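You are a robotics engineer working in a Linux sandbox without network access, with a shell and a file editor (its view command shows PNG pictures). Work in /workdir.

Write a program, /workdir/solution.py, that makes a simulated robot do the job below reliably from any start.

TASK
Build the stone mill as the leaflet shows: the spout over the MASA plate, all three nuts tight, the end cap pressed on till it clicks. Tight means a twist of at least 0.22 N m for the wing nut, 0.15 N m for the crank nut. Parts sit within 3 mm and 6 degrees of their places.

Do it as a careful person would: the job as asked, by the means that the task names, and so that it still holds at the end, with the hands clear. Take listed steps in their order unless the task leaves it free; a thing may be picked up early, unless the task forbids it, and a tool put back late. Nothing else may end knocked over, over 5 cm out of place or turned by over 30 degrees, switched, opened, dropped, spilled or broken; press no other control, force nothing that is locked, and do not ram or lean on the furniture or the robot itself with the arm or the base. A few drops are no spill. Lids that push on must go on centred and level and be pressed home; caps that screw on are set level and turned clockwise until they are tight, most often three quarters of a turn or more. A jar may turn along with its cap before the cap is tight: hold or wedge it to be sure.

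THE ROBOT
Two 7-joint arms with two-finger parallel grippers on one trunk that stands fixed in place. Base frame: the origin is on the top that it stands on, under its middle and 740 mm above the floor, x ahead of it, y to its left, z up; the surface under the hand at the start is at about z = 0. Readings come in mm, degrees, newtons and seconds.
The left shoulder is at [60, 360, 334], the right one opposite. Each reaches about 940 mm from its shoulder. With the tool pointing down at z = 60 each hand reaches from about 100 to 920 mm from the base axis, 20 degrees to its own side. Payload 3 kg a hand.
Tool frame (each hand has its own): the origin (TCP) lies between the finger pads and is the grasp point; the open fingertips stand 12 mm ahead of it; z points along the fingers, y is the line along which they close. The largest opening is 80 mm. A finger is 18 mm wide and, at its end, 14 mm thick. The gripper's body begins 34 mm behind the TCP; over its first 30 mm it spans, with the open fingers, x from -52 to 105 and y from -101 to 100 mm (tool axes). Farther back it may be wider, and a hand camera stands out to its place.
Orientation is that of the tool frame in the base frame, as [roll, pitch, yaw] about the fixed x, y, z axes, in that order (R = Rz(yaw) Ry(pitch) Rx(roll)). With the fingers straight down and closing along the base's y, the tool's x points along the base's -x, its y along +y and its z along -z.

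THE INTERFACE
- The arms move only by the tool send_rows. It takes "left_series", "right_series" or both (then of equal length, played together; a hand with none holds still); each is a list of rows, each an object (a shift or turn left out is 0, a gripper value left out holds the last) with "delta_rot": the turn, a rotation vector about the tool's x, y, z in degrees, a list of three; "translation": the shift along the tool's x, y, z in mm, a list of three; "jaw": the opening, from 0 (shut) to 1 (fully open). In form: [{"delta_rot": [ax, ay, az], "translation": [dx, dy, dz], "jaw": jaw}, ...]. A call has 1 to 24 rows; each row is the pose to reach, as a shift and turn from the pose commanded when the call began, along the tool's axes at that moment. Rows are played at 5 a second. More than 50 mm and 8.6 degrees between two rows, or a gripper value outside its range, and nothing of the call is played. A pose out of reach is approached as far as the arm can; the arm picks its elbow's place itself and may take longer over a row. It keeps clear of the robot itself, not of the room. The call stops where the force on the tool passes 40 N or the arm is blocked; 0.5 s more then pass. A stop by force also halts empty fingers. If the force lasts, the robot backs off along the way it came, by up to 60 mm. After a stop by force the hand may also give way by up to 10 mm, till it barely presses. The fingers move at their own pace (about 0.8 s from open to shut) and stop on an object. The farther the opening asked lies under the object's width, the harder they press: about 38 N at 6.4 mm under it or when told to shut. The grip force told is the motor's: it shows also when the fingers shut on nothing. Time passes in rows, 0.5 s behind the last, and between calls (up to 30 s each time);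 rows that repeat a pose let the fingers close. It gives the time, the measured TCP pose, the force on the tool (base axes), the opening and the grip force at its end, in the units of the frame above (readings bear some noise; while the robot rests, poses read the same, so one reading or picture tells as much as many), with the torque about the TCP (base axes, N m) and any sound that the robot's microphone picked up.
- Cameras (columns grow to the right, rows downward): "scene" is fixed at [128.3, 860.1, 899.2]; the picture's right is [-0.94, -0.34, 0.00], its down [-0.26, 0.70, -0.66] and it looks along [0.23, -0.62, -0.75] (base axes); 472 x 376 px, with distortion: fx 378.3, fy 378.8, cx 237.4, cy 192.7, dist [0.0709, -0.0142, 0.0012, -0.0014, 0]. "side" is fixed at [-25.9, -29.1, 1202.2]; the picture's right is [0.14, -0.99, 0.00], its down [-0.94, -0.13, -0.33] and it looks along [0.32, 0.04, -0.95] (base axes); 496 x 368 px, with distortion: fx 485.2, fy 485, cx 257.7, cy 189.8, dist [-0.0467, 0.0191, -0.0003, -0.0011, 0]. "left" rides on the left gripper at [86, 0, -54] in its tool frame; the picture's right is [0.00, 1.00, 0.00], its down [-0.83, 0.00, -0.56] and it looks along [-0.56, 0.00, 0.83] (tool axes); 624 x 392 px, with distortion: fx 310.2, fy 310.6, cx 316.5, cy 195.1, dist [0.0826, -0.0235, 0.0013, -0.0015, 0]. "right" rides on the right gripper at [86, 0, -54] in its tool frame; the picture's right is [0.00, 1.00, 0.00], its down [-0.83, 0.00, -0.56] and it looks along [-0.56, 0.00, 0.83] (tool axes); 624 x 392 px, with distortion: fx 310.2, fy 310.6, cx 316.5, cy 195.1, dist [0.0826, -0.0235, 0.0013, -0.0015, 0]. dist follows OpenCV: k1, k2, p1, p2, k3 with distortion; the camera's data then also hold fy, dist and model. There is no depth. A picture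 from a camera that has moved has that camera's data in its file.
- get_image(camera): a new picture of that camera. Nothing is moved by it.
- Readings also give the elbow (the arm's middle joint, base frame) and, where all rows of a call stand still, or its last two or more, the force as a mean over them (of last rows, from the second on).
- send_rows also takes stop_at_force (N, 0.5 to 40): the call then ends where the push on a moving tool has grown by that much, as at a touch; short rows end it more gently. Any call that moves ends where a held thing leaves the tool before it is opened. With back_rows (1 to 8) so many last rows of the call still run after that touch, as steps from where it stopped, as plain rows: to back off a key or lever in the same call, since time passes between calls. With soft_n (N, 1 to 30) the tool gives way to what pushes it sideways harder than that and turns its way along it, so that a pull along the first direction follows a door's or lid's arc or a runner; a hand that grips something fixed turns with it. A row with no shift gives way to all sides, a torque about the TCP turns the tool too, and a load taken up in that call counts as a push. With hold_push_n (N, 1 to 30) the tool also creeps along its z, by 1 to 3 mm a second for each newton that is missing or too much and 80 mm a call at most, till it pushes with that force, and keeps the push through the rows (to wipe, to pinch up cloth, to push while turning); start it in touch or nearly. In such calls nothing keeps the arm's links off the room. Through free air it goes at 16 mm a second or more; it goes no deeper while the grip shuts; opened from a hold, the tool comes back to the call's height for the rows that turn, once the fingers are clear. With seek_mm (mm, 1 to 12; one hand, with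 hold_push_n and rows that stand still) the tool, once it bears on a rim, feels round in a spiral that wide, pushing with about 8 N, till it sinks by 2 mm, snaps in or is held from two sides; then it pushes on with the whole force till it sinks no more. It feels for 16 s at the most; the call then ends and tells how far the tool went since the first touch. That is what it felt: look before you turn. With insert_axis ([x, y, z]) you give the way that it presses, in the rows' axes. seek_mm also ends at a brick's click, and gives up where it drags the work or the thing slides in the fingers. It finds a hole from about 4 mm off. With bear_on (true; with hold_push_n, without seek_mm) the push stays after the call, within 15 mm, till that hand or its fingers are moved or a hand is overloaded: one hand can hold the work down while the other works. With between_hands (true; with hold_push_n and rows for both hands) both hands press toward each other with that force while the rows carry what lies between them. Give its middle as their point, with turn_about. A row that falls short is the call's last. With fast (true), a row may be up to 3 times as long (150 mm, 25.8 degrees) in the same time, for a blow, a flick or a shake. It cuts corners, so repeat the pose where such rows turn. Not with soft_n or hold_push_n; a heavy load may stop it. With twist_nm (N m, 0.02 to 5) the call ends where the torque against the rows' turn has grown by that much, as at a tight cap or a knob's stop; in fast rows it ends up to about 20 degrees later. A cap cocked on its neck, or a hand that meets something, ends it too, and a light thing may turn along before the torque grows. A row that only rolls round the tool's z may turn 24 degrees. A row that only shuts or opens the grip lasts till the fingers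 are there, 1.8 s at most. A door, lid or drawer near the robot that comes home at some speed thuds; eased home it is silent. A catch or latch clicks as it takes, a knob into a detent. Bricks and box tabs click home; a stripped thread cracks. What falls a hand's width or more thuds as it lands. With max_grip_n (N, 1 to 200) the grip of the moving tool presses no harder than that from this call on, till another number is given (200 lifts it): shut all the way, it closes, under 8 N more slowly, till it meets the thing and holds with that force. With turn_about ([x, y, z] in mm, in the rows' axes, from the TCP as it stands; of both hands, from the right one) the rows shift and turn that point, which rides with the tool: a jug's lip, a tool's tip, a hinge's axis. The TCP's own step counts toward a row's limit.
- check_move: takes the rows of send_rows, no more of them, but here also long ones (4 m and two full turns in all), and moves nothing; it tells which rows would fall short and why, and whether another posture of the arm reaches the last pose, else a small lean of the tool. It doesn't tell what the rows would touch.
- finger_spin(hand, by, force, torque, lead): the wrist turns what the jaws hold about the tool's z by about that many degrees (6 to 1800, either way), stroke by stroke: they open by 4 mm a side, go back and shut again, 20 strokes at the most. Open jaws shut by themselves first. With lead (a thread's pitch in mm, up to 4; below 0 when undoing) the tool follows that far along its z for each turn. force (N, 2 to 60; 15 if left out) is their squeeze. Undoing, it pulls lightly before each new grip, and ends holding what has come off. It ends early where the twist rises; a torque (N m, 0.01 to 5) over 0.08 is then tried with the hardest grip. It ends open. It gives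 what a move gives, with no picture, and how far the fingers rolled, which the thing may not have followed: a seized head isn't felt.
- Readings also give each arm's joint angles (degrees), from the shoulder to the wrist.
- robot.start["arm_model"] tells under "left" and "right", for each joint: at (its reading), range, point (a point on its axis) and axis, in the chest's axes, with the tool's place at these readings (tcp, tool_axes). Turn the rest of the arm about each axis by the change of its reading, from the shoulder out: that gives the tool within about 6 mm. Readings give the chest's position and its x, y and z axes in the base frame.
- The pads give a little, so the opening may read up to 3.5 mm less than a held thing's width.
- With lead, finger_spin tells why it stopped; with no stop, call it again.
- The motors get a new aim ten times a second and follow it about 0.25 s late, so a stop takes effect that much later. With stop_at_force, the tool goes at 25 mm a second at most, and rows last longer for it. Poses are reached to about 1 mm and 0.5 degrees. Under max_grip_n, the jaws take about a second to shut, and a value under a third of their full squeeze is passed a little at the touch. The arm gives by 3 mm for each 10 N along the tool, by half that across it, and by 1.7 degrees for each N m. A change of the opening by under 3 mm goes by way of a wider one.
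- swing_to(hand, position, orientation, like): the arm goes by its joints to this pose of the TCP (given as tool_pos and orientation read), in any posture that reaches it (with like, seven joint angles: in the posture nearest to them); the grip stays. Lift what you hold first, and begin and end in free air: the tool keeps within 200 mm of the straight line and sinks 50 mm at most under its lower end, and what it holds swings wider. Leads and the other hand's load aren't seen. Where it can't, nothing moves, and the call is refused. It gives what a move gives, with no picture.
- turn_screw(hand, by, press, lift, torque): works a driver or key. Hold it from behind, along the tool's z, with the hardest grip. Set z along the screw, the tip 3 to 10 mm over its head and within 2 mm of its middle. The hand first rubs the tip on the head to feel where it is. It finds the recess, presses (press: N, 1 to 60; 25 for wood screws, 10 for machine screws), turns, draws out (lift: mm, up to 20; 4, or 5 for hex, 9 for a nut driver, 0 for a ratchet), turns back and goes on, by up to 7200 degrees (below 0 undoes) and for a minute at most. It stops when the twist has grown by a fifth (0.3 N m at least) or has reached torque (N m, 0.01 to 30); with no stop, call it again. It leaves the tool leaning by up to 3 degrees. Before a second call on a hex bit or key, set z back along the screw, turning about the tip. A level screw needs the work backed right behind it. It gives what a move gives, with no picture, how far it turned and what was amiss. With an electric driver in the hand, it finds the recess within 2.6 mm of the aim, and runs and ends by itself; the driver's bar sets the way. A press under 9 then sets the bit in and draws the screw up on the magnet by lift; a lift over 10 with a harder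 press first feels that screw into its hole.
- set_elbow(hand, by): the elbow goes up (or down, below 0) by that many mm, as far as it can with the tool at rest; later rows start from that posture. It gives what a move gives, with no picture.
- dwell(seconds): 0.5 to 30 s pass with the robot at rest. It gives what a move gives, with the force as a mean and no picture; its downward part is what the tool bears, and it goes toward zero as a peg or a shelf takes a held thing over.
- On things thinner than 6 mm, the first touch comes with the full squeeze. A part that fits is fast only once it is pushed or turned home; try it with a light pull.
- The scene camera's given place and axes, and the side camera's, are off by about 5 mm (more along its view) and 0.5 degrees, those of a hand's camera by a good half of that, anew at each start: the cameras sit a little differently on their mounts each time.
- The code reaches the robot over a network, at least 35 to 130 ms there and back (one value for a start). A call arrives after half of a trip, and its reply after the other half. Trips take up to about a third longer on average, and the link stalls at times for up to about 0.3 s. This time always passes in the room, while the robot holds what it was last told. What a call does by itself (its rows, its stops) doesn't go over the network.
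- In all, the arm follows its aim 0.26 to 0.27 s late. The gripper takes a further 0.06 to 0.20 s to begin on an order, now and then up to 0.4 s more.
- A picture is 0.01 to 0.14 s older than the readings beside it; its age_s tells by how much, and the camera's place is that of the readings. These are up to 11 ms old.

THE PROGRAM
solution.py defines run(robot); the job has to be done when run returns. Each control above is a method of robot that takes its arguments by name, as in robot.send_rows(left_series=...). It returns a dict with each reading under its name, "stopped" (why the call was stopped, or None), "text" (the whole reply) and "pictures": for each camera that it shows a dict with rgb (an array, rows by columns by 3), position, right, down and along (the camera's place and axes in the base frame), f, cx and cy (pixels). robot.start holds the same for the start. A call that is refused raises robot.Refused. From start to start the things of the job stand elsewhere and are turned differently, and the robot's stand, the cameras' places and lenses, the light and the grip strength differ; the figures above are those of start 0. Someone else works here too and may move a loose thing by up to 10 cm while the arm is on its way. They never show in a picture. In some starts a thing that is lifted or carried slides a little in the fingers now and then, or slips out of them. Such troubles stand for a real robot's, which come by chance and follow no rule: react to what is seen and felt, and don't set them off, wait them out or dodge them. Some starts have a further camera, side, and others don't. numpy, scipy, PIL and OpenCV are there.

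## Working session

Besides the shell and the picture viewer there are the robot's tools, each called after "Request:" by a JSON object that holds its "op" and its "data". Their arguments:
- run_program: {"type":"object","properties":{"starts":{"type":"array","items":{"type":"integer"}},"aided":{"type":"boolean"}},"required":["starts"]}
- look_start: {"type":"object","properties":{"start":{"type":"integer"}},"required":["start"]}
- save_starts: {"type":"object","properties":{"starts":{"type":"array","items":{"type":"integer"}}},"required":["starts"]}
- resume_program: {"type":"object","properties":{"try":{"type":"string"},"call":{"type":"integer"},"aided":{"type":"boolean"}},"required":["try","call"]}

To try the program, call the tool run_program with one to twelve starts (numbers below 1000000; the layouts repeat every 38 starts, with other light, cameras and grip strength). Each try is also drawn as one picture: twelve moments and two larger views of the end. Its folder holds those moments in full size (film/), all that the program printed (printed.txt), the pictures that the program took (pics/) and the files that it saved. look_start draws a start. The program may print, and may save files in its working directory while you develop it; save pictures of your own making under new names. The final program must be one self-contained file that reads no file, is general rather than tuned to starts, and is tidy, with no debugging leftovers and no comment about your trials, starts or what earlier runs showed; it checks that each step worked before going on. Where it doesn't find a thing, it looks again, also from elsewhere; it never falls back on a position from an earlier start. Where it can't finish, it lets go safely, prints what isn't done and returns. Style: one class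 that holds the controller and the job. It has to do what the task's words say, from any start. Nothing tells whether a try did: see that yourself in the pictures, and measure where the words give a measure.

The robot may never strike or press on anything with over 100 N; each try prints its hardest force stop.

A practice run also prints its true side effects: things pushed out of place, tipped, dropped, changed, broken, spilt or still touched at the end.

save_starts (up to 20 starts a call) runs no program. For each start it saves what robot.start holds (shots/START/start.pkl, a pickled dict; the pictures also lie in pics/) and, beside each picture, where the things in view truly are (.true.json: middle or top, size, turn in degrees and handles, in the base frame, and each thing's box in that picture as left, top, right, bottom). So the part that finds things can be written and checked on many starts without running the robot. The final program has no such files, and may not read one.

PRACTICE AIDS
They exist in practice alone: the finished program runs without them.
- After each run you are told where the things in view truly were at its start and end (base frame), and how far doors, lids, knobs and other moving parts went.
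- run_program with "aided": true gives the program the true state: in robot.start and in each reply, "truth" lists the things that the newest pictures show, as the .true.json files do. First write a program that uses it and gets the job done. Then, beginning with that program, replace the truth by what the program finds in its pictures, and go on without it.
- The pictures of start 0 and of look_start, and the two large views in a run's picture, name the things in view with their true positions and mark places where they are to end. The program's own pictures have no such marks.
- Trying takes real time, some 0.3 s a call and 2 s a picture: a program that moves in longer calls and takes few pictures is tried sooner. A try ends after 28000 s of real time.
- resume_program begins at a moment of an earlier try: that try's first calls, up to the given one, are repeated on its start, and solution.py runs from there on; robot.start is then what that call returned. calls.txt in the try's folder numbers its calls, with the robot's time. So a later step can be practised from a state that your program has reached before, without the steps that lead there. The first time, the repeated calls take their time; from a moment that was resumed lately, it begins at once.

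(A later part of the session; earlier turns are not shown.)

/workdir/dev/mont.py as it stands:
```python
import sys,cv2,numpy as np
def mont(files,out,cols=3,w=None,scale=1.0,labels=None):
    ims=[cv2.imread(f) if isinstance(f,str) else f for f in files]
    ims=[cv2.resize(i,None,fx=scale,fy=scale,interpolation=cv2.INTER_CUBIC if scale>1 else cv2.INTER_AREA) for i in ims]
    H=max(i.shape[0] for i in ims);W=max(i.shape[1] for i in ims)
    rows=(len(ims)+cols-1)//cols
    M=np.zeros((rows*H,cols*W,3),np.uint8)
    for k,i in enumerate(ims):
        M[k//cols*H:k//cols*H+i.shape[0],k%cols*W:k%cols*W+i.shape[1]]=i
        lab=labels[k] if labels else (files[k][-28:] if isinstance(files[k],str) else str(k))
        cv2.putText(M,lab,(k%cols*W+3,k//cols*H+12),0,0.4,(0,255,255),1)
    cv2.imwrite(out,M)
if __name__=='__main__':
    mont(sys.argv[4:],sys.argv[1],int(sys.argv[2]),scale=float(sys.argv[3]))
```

View /workdir/v/a.png

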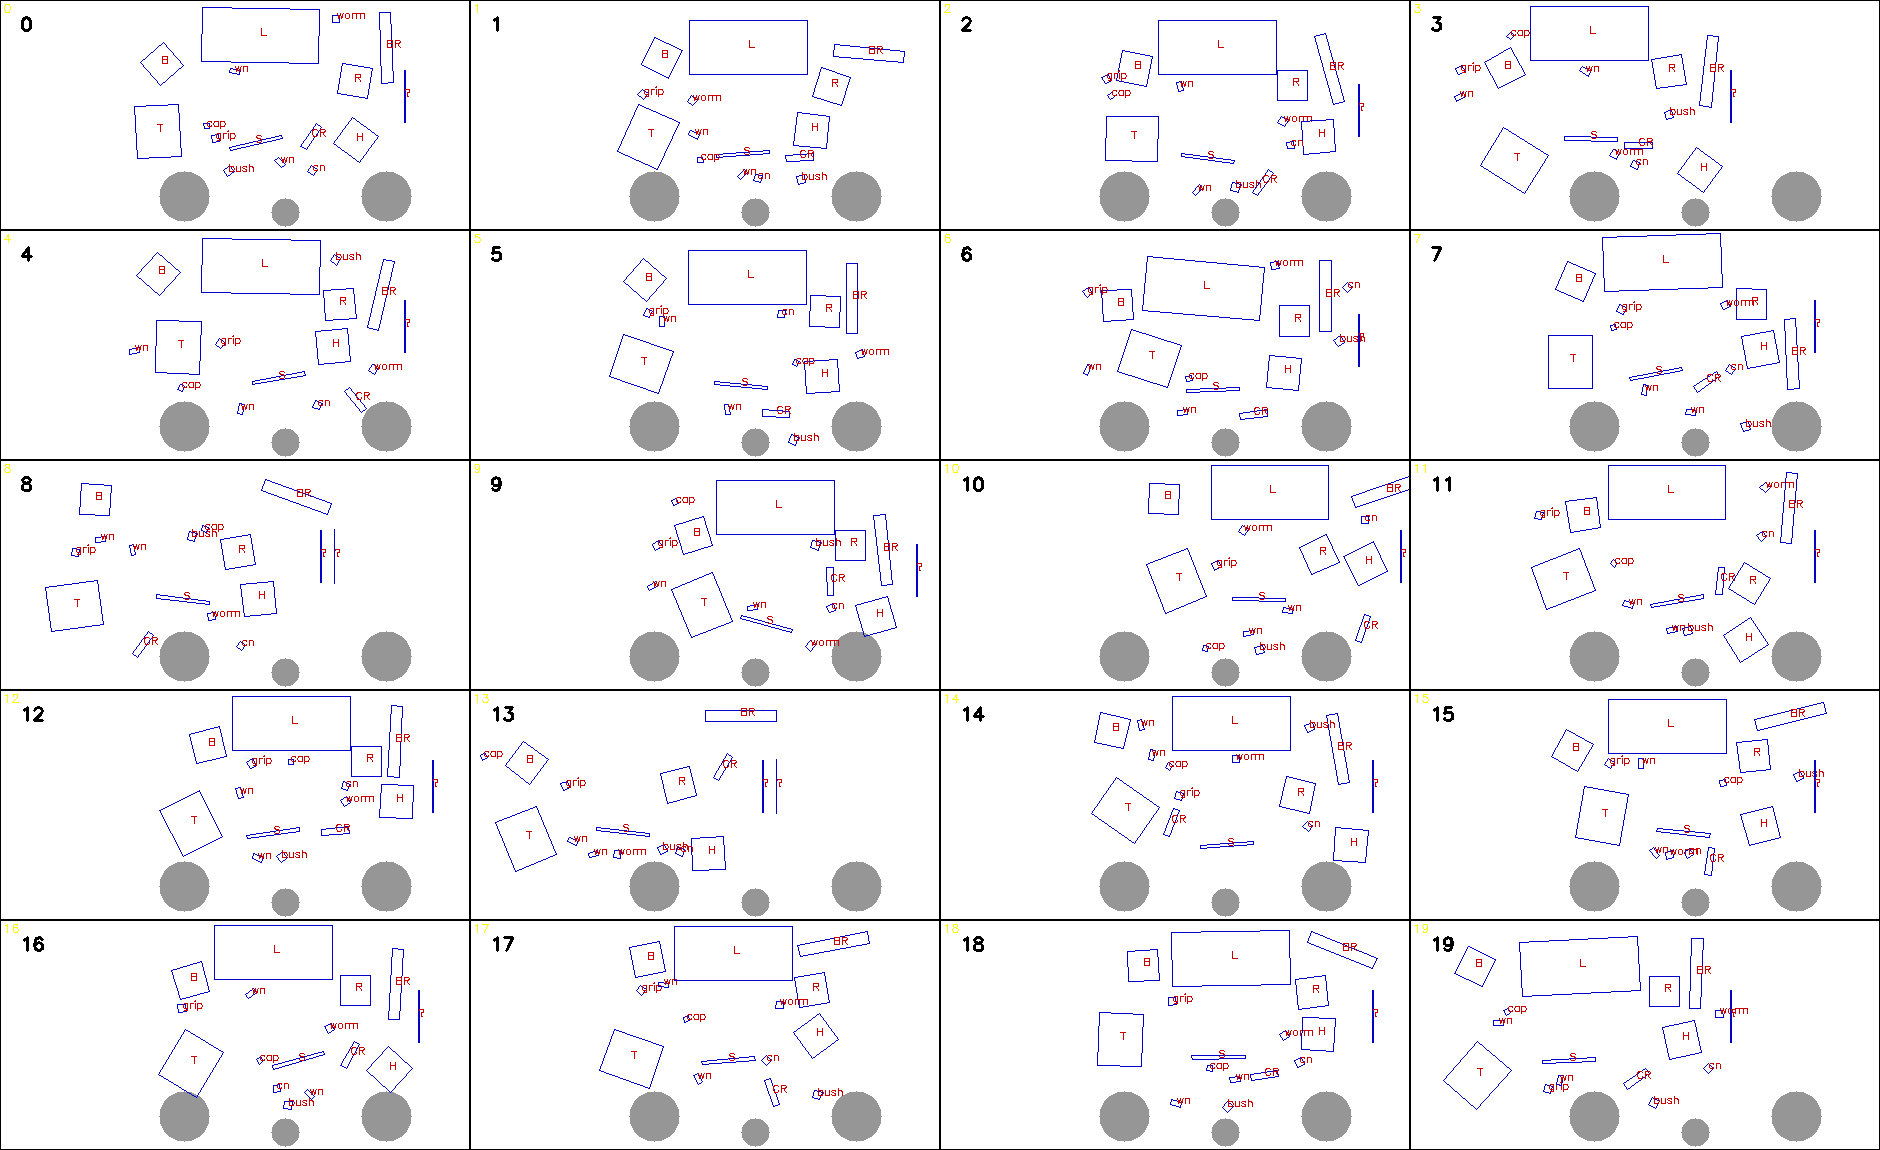

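View /workdir/v/b.png

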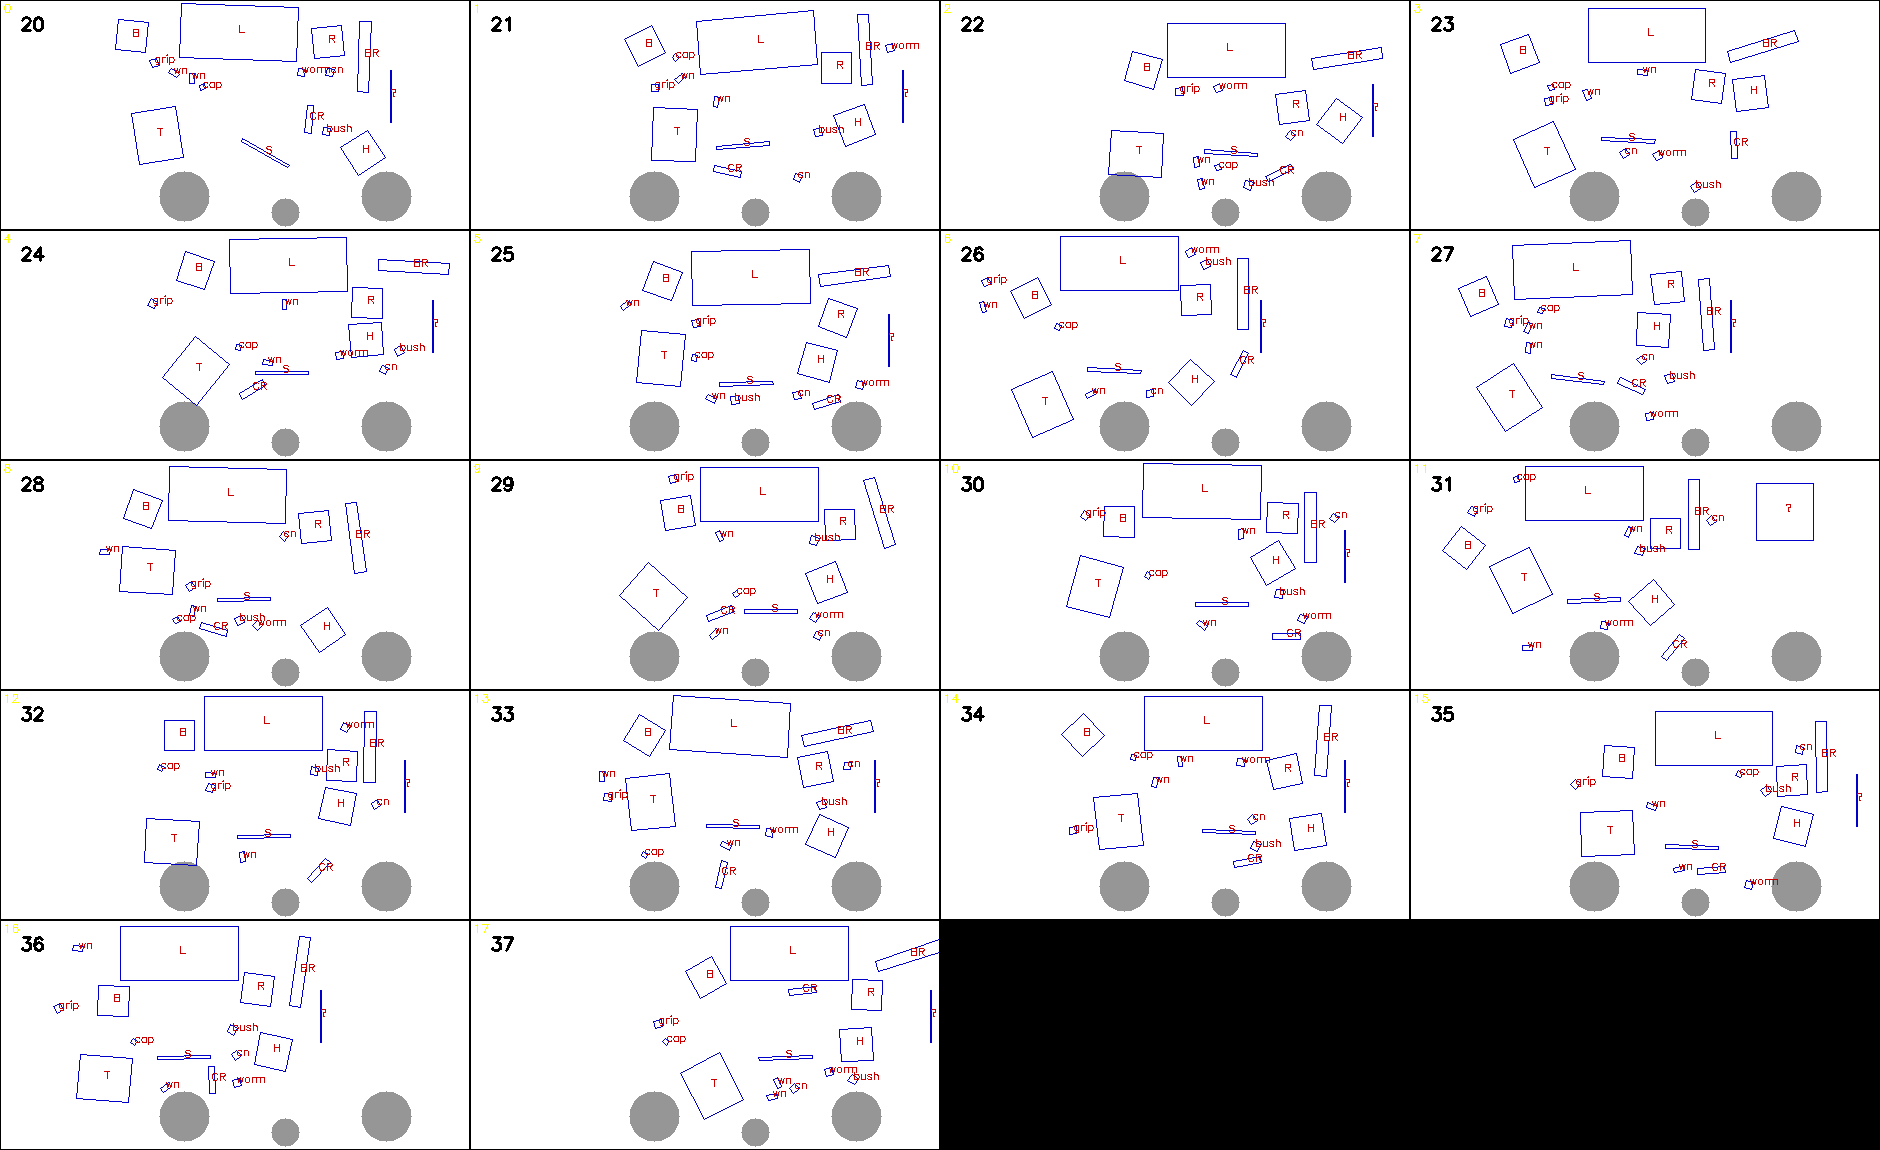

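```bash
cd /workdir; cat > dev/ex.py <<'E'
import numpy as np, pickle, os, time
from scipy.spatial.transform import Rotation as Rot
def T(p=(0,0,0),R=None):
    M=np.eye(4);M[:3,3]=p
    if R is not None:M[:3,:3]=R
    return M
def rz(a):return Rot.from_euler('z',a,degrees=True).as_matrix()
def ry(a):return Rot.from_euler('y',a,degrees=True).as_matrix()
def rx(a):return Rot.from_euler('x',a,degrees=True).as_matrix()
DOWN=np.diag([-1.,1,-1])
class Ex:
    def __init__(s,robot):
        s.r=robot;s.last=robot.start;s.n=0
    def pose(s,h):
        return T(s.last[h+'_tool_pos'],Rot.from_euler('xyz',s.last[h+'_orientation'],degrees=True).as_matrix())
    def go(s,h,G,jaw=None,step=45,ang=8,**kw):
        while True:
            D=np.linalg.inv(s.pose(h))@G
            rv=Rot.from_matrix(D[:3,:3]).as_rotvec(degrees=True);t=D[:3,3]
            n=int(max(1,np.ceil(np.linalg.norm(t)/step),np.ceil(np.linalg.norm(rv)/ang)))
            rows=[dict(translation=list(map(float,t*k/n)),delta_rot=list(map(float,rv*k/n))) for k in range(1,min(n,24)+1)]
            if jaw is not None:
                for r in rows:r['jaw']=jaw
            s.last=s.r.send_rows(**{h+'_series':rows},**kw)
            if s.last['stopped']:print('STOP',s.last['stopped']);return s.last
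            if n<=24:return s.last
    def pic(s,h,name):
        r=s.r.get_image(camera=h)
        p=r['pictures'][h]
        pickle.dump((p,{k:v for k,v in r.items() if k!='pictures'},{k:v for k,v in s.last.items() if k!='pictures'}),open(name+'.pkl','wb'))
        return r
    def camat(s,target,dist,elev,az=0):
        R=rz(az)@ry(-(56-elev))@DOWN
        along=R@np.array([-0.5625,0,0.8269])
        c=np.array(target)-dist*along
        return T(c-R@np.array([86,0,-54]),R)
E
cat > solution.py <<'E'
import sys,os,time
sys.path.insert(0,'/workdir/dev')
from ex import *
def run(robot):
    print(os.getcwd(),[m for m in dir(robot) if m[0]!='_'])
    e=Ex(robot)
    t0=time.time()
    e.go('left',T((420,200,400),DOWN))
    print(e.last['text'],list(e.last.get('pictures',{})),time.time()-t0)
    r=e.pic('left','p0');print(r['text'],list(r.keys()),time.time()-t0)
    for z,x in ((215,640),(140,605),(75,572)):
        for y in (220,90,-40):
            G=e.camat((x,y,z),155,35)
            if z<100:G=e.camat((x,y,z),175,45)
            e.go('left',G)
            print(G[:3,3],e.last['left_tool_pos'],e.last['left_joint angles'])
            e.pic('left',f'leaf_{z}_{y}')
    print(time.time()-t0)
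    e.go('left',T((420,200,400),DOWN))
E
```

```text
(no output)
```

Request:
{"op": "run_program", "data": {"starts": [0]}}

```text
start 0: the program ran to its end; ended at 22 s after 21 calls; force stops 0; side effects: none; picture: runs/003_start0/film.png
truly, at the start (base frame, mm): masa trough middle [291.0, 456.0, 12.0], turned 93.0 degrees; bed stone middle [532.0, 442.0, 15.0], turned 131.0 degrees; mill spindle middle [250.0, 106.0, 6.0], turned 103.0 degrees; runner stone middle [470.0, -247.0, 22.0], turned -100.0 degrees; feed worm middle [693.0, -181.0, 25.0], turned -89.0 degrees; corn hopper middle [259.0, -252.0, 27.0], turned 144.0 degrees; mill bridge middle [590.0, -360.0, 6.0], turned -178.0 degrees; bearing bush middle [149.0, 203.0, 11.0], turned -142.0 degrees; mill crank middle [272.0, -91.0, 37.0], turned 146.0 degrees; crank grip middle [265.0, 251.0, 28.0], turned -81.0 degrees; wing nut middle [179.0, 20.0, 11.0], turned -134.0 degrees; wing nut middle [505.0, 181.0, 11.0], turned 79.0 degrees; crank nut middle [150.0, -97.0, 8.0], turned -125.0 degrees; end cap middle [310.0, 282.0, 8.0], turned 92.0 degrees; stone mill leaflet middle [633.0, 89.0, 133.0], turned -91.0 degrees; narrow divider middle [415.0, -426.0, 48.0], turned 0.0 degrees
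truly, at the end (base frame, mm): masa trough middle [291.0, 456.0, 12.0], turned 93.0 degrees; bed stone middle [532.0, 442.0, 15.0], turned 131.0 degrees; mill spindle middle [250.0, 106.0, 6.0], turned 103.0 degrees; runner stone middle [470.0, -247.0, 22.0], turned -100.0 degrees; feed worm middle [693.0, -181.0, 25.0], turned -89.0 degrees; corn hopper middle [259.0, -252.0, 27.0], turned 144.0 degrees; mill bridge middle [590.0, -360.0, 6.0], turned -178.0 degrees; bearing bush middle [149.0, 203.0, 11.0], turned -142.0 degrees; mill crank middle [272.0, -91.0, 37.0], turned 146.0 degrees; crank grip middle [265.0, 251.0, 28.0], turned -81.0 degrees; wing nut middle [179.0, 20.0, 11.0], turned -134.0 degrees; wing nut middle [505.0, 181.0, 11.0], turned 79.0 degrees; crank nut middle [150.0, -97.0, 8.0], turned -125.0 degrees; end cap middle [310.0, 282.0, 8.0], turned 92.0 degrees; narrow divider middle [415.0, -426.0, 48.0], turned 0.0 degrees; wide divider middle [415.0, -474.0, 48.0], turned 0.0 degrees
/workdir/runs/003_start0 ['Refused', 'start']
t: 1.6
left_tool_pos: [418.7, 198.5, 400.6]
left_orientation: [180.0, 0.2, 180.0]
left_force: [0.7, 0.6, 0.4]
left_moment: [0.01, -0.01, 0.0]
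left_opening: 80.2
left_grip_force: 0.0
left_joint angles: [13.1, -30.3, 9.5, 138.0, 4.9, 71.8, 19.8]
left_elbow: [-31.9, 369.7, 650.4]
right_tool_pos: [489.5, -241.4, 348.6]
right_orientation: [180.0, 0.0, 180.0]
right_force: [-0.3, 0.5, -0.1]
right_moment: [-0.05, 0.02, -0.01]
right_opening: 79.9
right_grip_force: 0.2
right_joint angles: [6.0, -18.5, 8.8, 135.8, 3.1, 62.5, 12.9]
right_elbow: [39.3, -350.8, 662.6]
left joints allow a turn about the tool's z of: [290.0, -150.0]
chest position: [0.1, -0.1, 334.0]
chest axes: [[1.0, 0.0001, 0.0], [-0.0001, 1.0, 0.0], [0.0, 0.0, 1.0]] [] 1.002943754196167
taken ['stopped', 'text', 'taken', 'pictures'] 2.450638771057129
[612.31140161 220.         283.8176315 ] [611.0, 221.7, 283.2] [5.4, -0.7, 9.0, 133.8, -10.7, 27.3, 23.0]
[612.31140161  90.         283.8176315 ] [612.5, 89.4, 282.6] [13.1, 7.5, 14.3, 122.8, -21.4, 32.9, 43.4]
[612.31140161 -40.         283.8176315 ] [611.8, -40.4, 284.7] [22.8, 19.0, 16.5, 105.8, -27.5, 42.1, 56.0]
[577.31140161 220.         208.8176315 ] [579.1, 219.7, 207.4] [5.3, 3.6, 8.4, 142.1, -20.9, 14.6, 32.9]
[577.31140161  90.         208.8176315 ] [577.9, 89.9, 209.8] [15.7, 10.2, 11.5, 131.1, -30.3, 22.6, 53.1]
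[577.31140161 -40.         208.8176315 ] [579.3, -39.0, 209.7] [25.9, 21.1, 13.4, 114.1, -33.5, 32.6, 64.2]
[542.48320496 220.         161.66776086] [542.6, 217.3, 161.2] [3.6, 6.2, 12.2, 143.7, -12.6, 20.1, 27.1]
[542.48320496  90.         161.66776086] [541.5, 91.8, 162.4] [14.3, 12.8, 14.5, 133.3, -19.6, 25.8, 45.4]
[542.48320496 -40.         161.66776086] [540.1, -38.9, 158.0] [25.7, 23.9, 15.1, 116.5, -23.9, 34.2, 58.4]
26.421560525894165
```

```bash
cd /workdir; ls runs/003_start0 runs/003_start0/pics; cat runs/003_start0/calls.txt | head; cat > dev/pk.py <<'E'
import pickle,cv2,sys,numpy as np
sys.path.insert(0,'/workdir/dev')
from mont import mont
def load(f):return pickle.load(open(f,'rb'))
def bgr(f,flip=True):
    i=np.ascontiguousarray(load(f)[0]['rgb'][:,:,::-1])
    return np.ascontiguousarray(i[::-1,::-1]) if flip else i
if __name__=='__main__':
    fs=sys.argv[4:]
    mont([bgr(f) for f in fs],sys.argv[1],int(sys.argv[2]),scale=float(sys.argv[3]),labels=[f.split('/')[-1] for f in fs])
E
d=runs/003_start0; python3 dev/pk.py v/a.png 3 1 $d/leaf_215_{220,90,-40}.pkl $d/leaf_140_{220,90,-40}.pkl $d/leaf_75_{220,90,-40}.pkl
```

```text
runs/003_start0:
calls.txt
film
film.png
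leaf_140_-40.pkl
leaf_140_220.pkl
leaf_140_90.pkl
leaf_215_-40.pkl
leaf_215_220.pkl
leaf_215_90.pkl
leaf_75_-40.pkl
leaf_75_220.pkl
leaf_75_90.pkl
p0.pkl
pics
printed.txt
solution.py

runs/003_start0/pics:
000_left.json
000_left.png
000_right.json
000_right.png
000_scene.json
000_scene.png
000_side.json
000_side.png
002_left.json
002_left.png
004_left.json
004_left.png
006_left.json
006_left.png
009_left.json
009_left.png
011_left.json
011_left.png
013_left.json
013_left.png
016_left.json
016_left.png
018_left.json
018_left.png
020_left.json
020_left.png
023_left.json
023_left.png
1 1.6 s send_rows
2 1.7 s get_image
3 3.6 s send_rows
4 3.7 s get_image
5 4.9 s send_rows
6 5.0 s get_image
7 6.3 s send_rows
8 6.4 s get_image
9 9.2 s send_rows
10 9.3 s get_image
```

View /workdir/v/a.png

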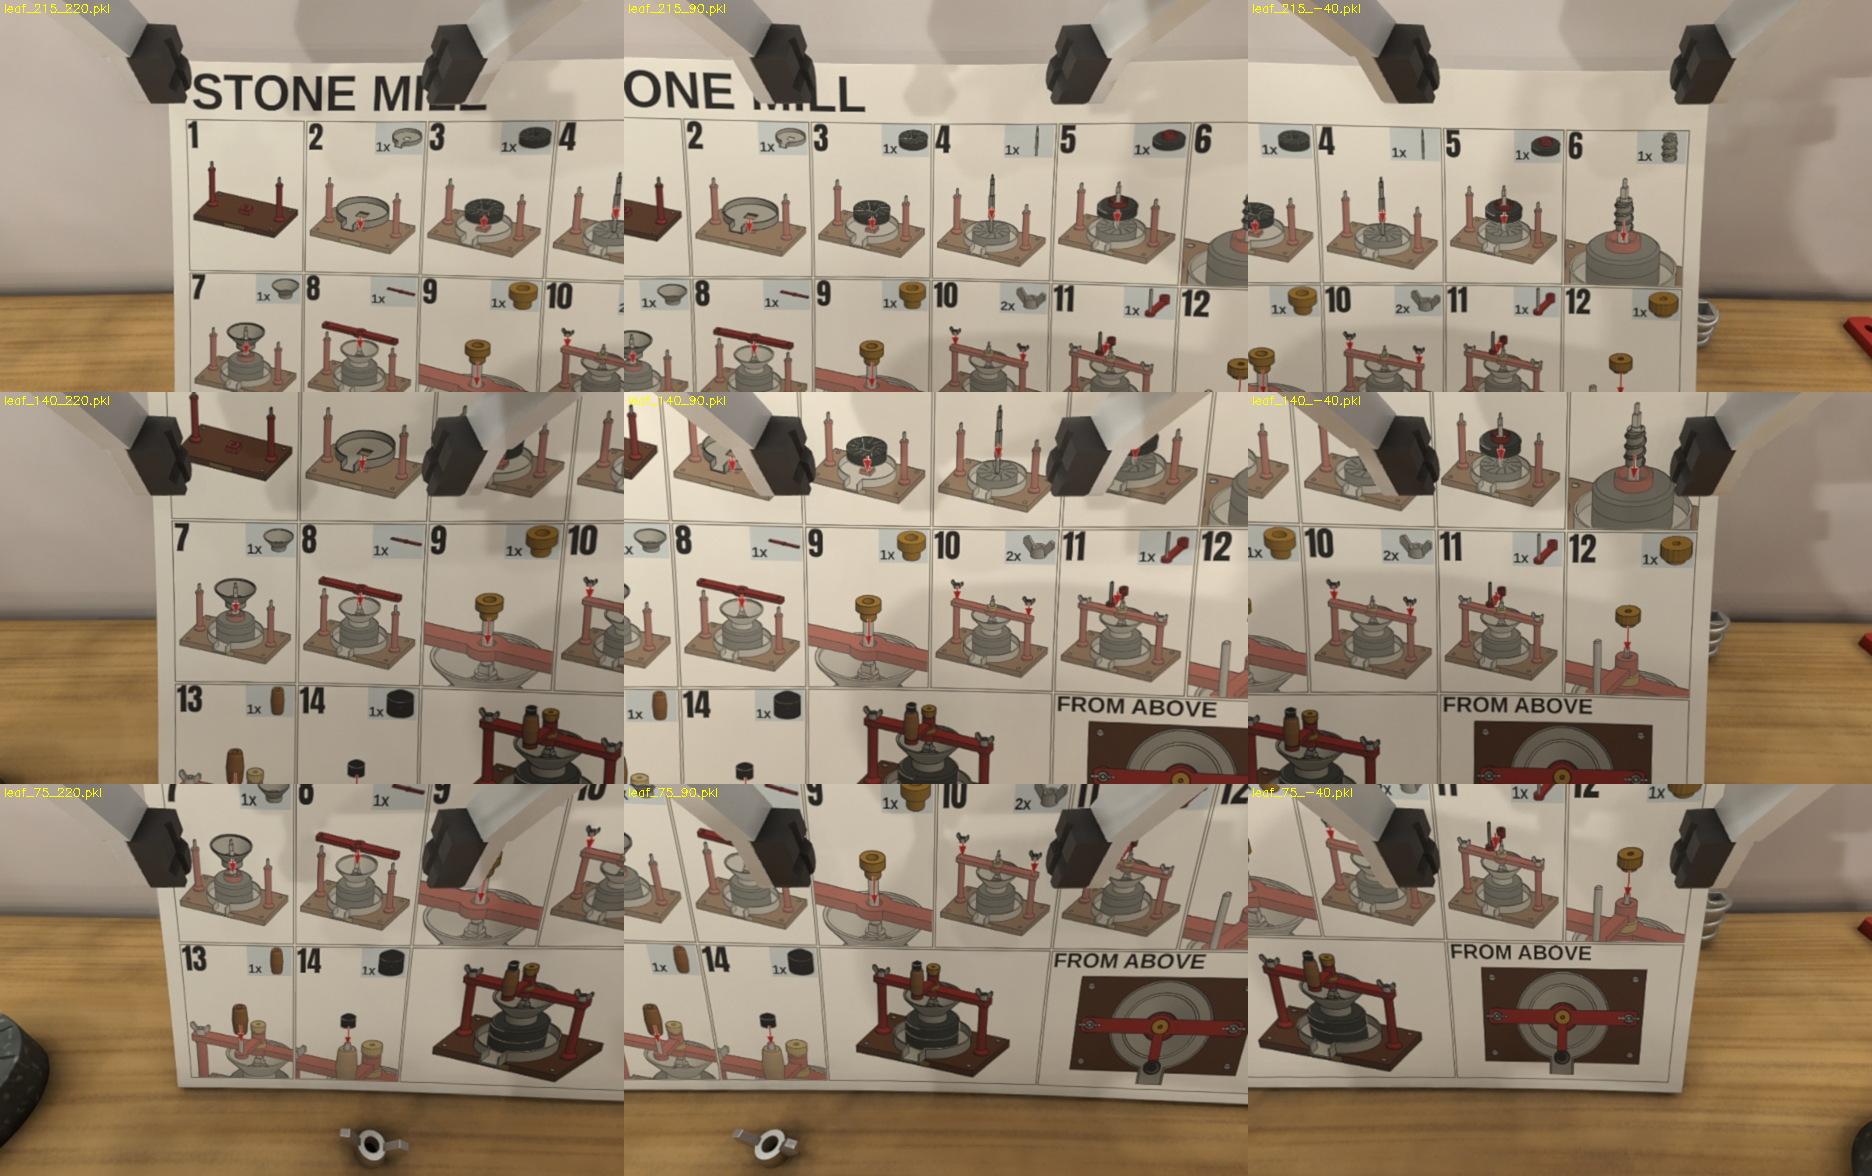

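```bash
cd /workdir; cat > solution.py <<'E'
import sys,os,time
sys.path.insert(0,'/workdir/dev')
from ex import *
def run(robot):
    e=Ex(robot)
    t0=time.time()
    def via(h,G,zs=300):
        P=e.pose(h)
        A=P.copy();A[2,3]=max(zs,P[2,3]);B=G.copy();B[2,3]=max(zs,G[2,3])
        for X in (A,B,G):
            if np.abs(X-e.pose(h))[:3,3].max()>4 or np.abs(X-e.pose(h))[:3,:3].max()>.03:e.go(h,X)
        print(np.round(G[:3,3]),e.last[h+'_tool_pos'],e.last[h+'_joint angles'])
    def shot(h,name,p,d,el,az=0,zs=300):
        via(h,e.camat(p,d,el,az),zs);e.pic(h,name)
    L='left';R='right'
    shot(L,'base_top',(385,95,20),340,90)
    shot(L,'base_56',(385,95,60),300,56)
    shot(L,'base_30',(385,95,60),260,30,-20,0)
    shot(L,'base_close',(385,95,30),150,56,0,0)
    shot(L,'base_front',(310,95,10),160,35,0,0)
    shot(L,'spin_56',(250,106,6),190,56,0,0)
    shot(L,'spin_top',(250,106,6),180,80,0,260)
    shot(L,'grip_56',(285,265,30),150,56,0,0)
    shot(L,'grip_top',(285,265,55),130,85,0,0)
    shot(L,'trough_top',(291,456,20),190,90,0,200)
    shot(L,'trough_56',(291,456,20),190,56,0,0)
    shot(L,'bed_56',(532,442,30),150,56,0,200)
    shot(L,'bed_top',(532,442,30),140,90,0,0)
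    shot(L,'bed_25',(532,442,20),190,25,0,0)
    shot(L,'bush_56',(149,203,15),135,56,-100,200)
    shot(L,'wing_56',(179,20,10),130,56,-100,0)
    shot(L,'wing_top',(179,20,10),135,85,-100,0)
    via(L,T((450,300,400),DOWN))
    shot(R,'run_56',(470,-247,40),150,56)
    shot(R,'run_top',(470,-247,44),130,90,0,0)
    shot(R,'run_30',(470,-247,44),180,30,0,0)
    shot(R,'worm_45',(693,-181,30),160,45,0,200)
    shot(R,'bridge_56',(590,-360,10),230,56,0,200)
    shot(R,'hop_top',(259,-252,54),150,85,30,230)
    shot(R,'hop_56',(259,-252,40),170,56,60,0)
    shot(R,'crank_56',(272,-91,20),190,56,60,0)
    shot(R,'crank_top',(272,-91,20),190,88,60,0)
    shot(R,'cnut_56',(150,-97,10),130,56,100,200)
    via(R,T((420,-100,380),DOWN))
    for k,(az,el) in enumerate(((-90,10),(-45,10))):
        shot(L,f'hand{k}',(420,-100,440),300,el,az,0)
    via(R,T((420,-100,380),rz(90)@DOWN));e.pic(L,'hand2')
    print(time.time()-t0)
E
```

```text
(no output)
```

Request:
{"op": "run_program", "data": {"starts": [0]}}

```text
start 0: the program ran to its end; ended at 101 s after 93 calls; force stops 2, the hardest at 42 N; side effects: none; picture: runs/004_start0/film.png
truly, at the start (base frame, mm): masa trough middle [291.0, 456.0, 12.0], turned 93.0 degrees; bed stone middle [532.0, 442.0, 15.0], turned 131.0 degrees; mill spindle middle [250.0, 106.0, 6.0], turned 103.0 degrees; runner stone middle [470.0, -247.0, 22.0], turned -100.0 degrees; feed worm middle [693.0, -181.0, 25.0], turned -89.0 degrees; corn hopper middle [259.0, -252.0, 27.0], turned 144.0 degrees; mill bridge middle [590.0, -360.0, 6.0], turned -178.0 degrees; bearing bush middle [149.0, 203.0, 11.0], turned -142.0 degrees; mill crank middle [272.0, -91.0, 37.0], turned 146.0 degrees; crank grip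 middle [265.0, 251.0, 28.0], turned -81.0 degrees; wing nut middle [179.0, 20.0, 11.0], turned -134.0 degrees; wing nut middle [505.0, 181.0, 11.0], turned 79.0 degrees; crank nut middle [150.0, -97.0, 8.0], turned -125.0 degrees; end cap middle [310.0, 282.0, 8.0], turned 92.0 degrees; stone mill leaflet middle [633.0, 89.0, 133.0], turned -91.0 degrees; narrow divider middle [415.0, -426.0, 48.0], turned 0.0 degrees
truly, at the end (base frame, mm): masa trough middle [291.0, 456.0, 12.0], turned 93.0 degrees; bed stone middle [452.0, 469.0, 15.0], turned 131.0 degrees; mill spindle middle [250.0, 106.0, 6.0], turned 103.0 degrees; runner stone middle [470.0, -247.0, 22.0], turned -100.0 degrees; feed worm middle [693.0, -181.0, 25.0], turned -89.0 degrees; corn hopper middle [259.0, -252.0, 27.0], turned 144.0 degrees; mill bridge middle [590.0, -360.0, 6.0], turned -178.0 degrees; bearing bush middle [149.0, 203.0, 11.0], turned -142.0 degrees; mill crank middle [272.0, -91.0, 37.0], turned 146.0 degrees; crank grip middle [265.0, 251.0, 28.0], turned -81.0 degrees; wing nut middle [179.0, 20.0, 11.0], turned -134.0 degrees; wing nut middle [499.0, 180.0, 11.0], turned 78.0 degrees; crank nut middle [150.0, -97.0, 8.0], turned -125.0 degrees; end cap middle [310.0, 282.0, 8.0], turned 92.0 degrees; stone mill leaflet middle [621.0, 50.0, 133.0], turned -83.0 degrees
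96.1] [-69.6, -49.3, 95.6, 154.1, 56.8, 76.6, -28.4]
[331. 456. 117.] [331.4, 459.6, 116.5] [-103.2, -38.9, 96.1, 151.9, 30.7, 66.1, -41.1]
[270. 456. 123.] [279.7, 457.1, 122.4] [-77.7, -97.7, 93.0, 173.8, 88.4, 98.9, -72.4]
[534. 442. 100.] [534.1, 442.0, 99.3] [-106.8, -77.5, 97.3, 134.0, 85.9, 76.1, -59.5]
STOP stopped in row 5 (left hand): the arm was blocked (forearm on something outside); the commanded pose is now the measured one
STOP stopped in row 1 (left hand): the arm was blocked (hand on something outside); the commanded pose is now the measured one
[573. 442.  77.] [557.6, 444.5, 79.2] [-126.3, -80.8, 102.0, 103.7, 59.1, 99.1, -47.1]
[461. 442.  98.] [461.1, 441.8, 97.6] [-89.5, -72.4, 102.5, 160.0, 128.9, 61.3, -83.1]
[147. 193.  73.] [389.9, 382.3, 198.3] [-53.1, -57.6, 65.4, 173.8, 90.2, 50.4, -87.2]
[177.   7.  63.] [389.0, 377.3, 195.8] [-52.6, -58.4, 66.5, 173.8, 90.2, 50.9, -87.2]
[173. -16.  56.] [388.5, 370.6, 193.8] [-51.9, -59.0, 67.4, 173.7, 90.0, 51.6, -86.6]
[450. 300. 400.] [449.8, 299.5, 398.4] [-65.9, -59.9, 52.9, 134.0, 43.2, 91.8, -30.8]
[ 472. -247.  110.] [472.4, -244.4, 110.2] [5.5, 6.2, 9.7, 151.1, -2.7, 22.9, 17.6]
[ 511. -247.   81.] [509.9, -248.6, 79.9] [2.5, 28.4, 9.2, 118.4, 2.6, 66.8, 10.2]
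[ 415. -247.  123.] [415.3, -247.4, 122.9] [120.7, 31.9, -77.5, 158.8, 112.4, 12.2, -60.9]
STOP stopped in row 2 (right hand): the force on the tool passed its limit at 42 N (the readings are from after the stop); the commanded pose is now the measured one
[ 674. -181.  106.] [677.7, -184.2, 210.4] [75.1, 39.9, -64.8, 112.5, 50.4, 45.3, -15.3]
[ 547. -360.  146.] [545.2, -360.0, 147.4] [75.9, 29.7, -73.4, 137.4, 44.3, 42.6, -30.9]
[ 290. -234.  114.] [288.1, -235.1, 114.1] [130.4, 38.1, -91.3, 158.3, 40.6, 66.4, -33.3]
[ 254. -260.  127.] [264.6, -253.3, 122.7] [152.7, 85.4, -91.2, 173.7, 81.0, 89.5, -72.3]
[ 262. -109.  123.] [260.2, -108.5, 124.3] [161.6, 82.5, -90.1, 162.7, 87.6, 82.7, -61.2]
[290. -59. 119.] [291.4, -59.9, 118.4] [128.5, 42.0, -73.4, 134.9, 34.4, 73.5, -34.8]
[148. -84.  63.] [148.9, -86.1, 71.2] [148.8, -3.6, -85.4, 173.6, -26.5, 7.8, -10.5]
[ 420. -100.  380.] [418.7, -100.4, 382.9] [91.0, -31.2, -47.4, 131.2, -23.4, 72.8, 55.8]
[420.  97. 515.] [420.4, 97.2, 515.3] [-33.8, -44.1, 36.1, 130.7, 70.0, 93.3, -96.8]
[281.  39. 515.] [280.0, 41.0, 515.7] [-17.9, -89.0, 38.8, 148.3, 72.5, 77.5, -38.8]
[ 420. -100.  380.] [419.5, -98.4, 380.1] [108.9, -45.0, -58.4, 129.9, -37.9, 80.2, -23.0]
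107.54663372039795
```

```bash
cd /workdir; d=runs/004_start0; head -12 $d/printed.txt; python3 dev/pk.py v/a.png 3 1 $d/{base_top,base_56,base_30,base_close,base_front,spin_56,spin_top,grip_56,grip_top,trough_top,trough_56,bed_56}.pkl;  python3 dev/pk.py v/b.png 3 1 $d/{bed_top,run_56,run_top,run_30,bridge_56,hop_top,hop_56,crank_56,crank_top,cnut_56,hand0,hand2}.pkl
```

```text
[425.  95. 267.] [425.5, 95.7, 267.1] [16.4, 5.8, 12.9, 120.0, 14.8, 84.9, 24.2]
[302.  95. 254.] [301.6, 95.9, 254.3] [23.9, -29.9, 24.7, 158.3, 15.9, 50.5, 35.2]
[268. 138. 178.] [275.5, 129.3, 192.1] [-1.6, -91.4, 84.7, 173.8, 90.1, 71.5, -12.6]
STOP stopped in row 2 (left hand): the force on the tool passed its limit at 40 N (the readings are from after the stop); the commanded pose is now the measured one
[387.  95. 100.] [360.4, 103.1, 121.3] [-40.5, -54.6, 94.4, 152.8, 77.5, 52.2, -12.4]
[278.  95.  82.] [277.3, 96.2, 80.5] [-19.7, -57.8, 109.7, 161.8, 96.3, 32.2, 2.8]
[229. 106. 109.] [231.7, 104.8, 110.7] [-11.5, -47.5, 87.5, 165.8, 74.9, 49.7, 7.1]
[275. 106.  99.] [274.8, 105.3, 97.8] [-54.9, -16.9, 102.6, 153.4, 44.4, 51.9, 9.0]
[287. 265. 100.] [288.1, 253.9, 99.4] [-32.9, -73.5, 92.7, 173.8, 90.2, 74.7, -26.5]
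[322. 265.  96.] [321.1, 265.4, 96.1] [-69.6, -49.3, 95.6, 154.1, 56.8, 76.6, -28.4]
[331. 456. 117.] [331.4, 459.6, 116.5] [-103.2, -38.9, 96.1, 151.9, 30.7, 66.1, -41.1]
[270. 456. 123.] [279.7, 457.1, 122.4] [-77.7, -97.7, 93.0, 173.8, 88.4, 98.9, -72.4]
```

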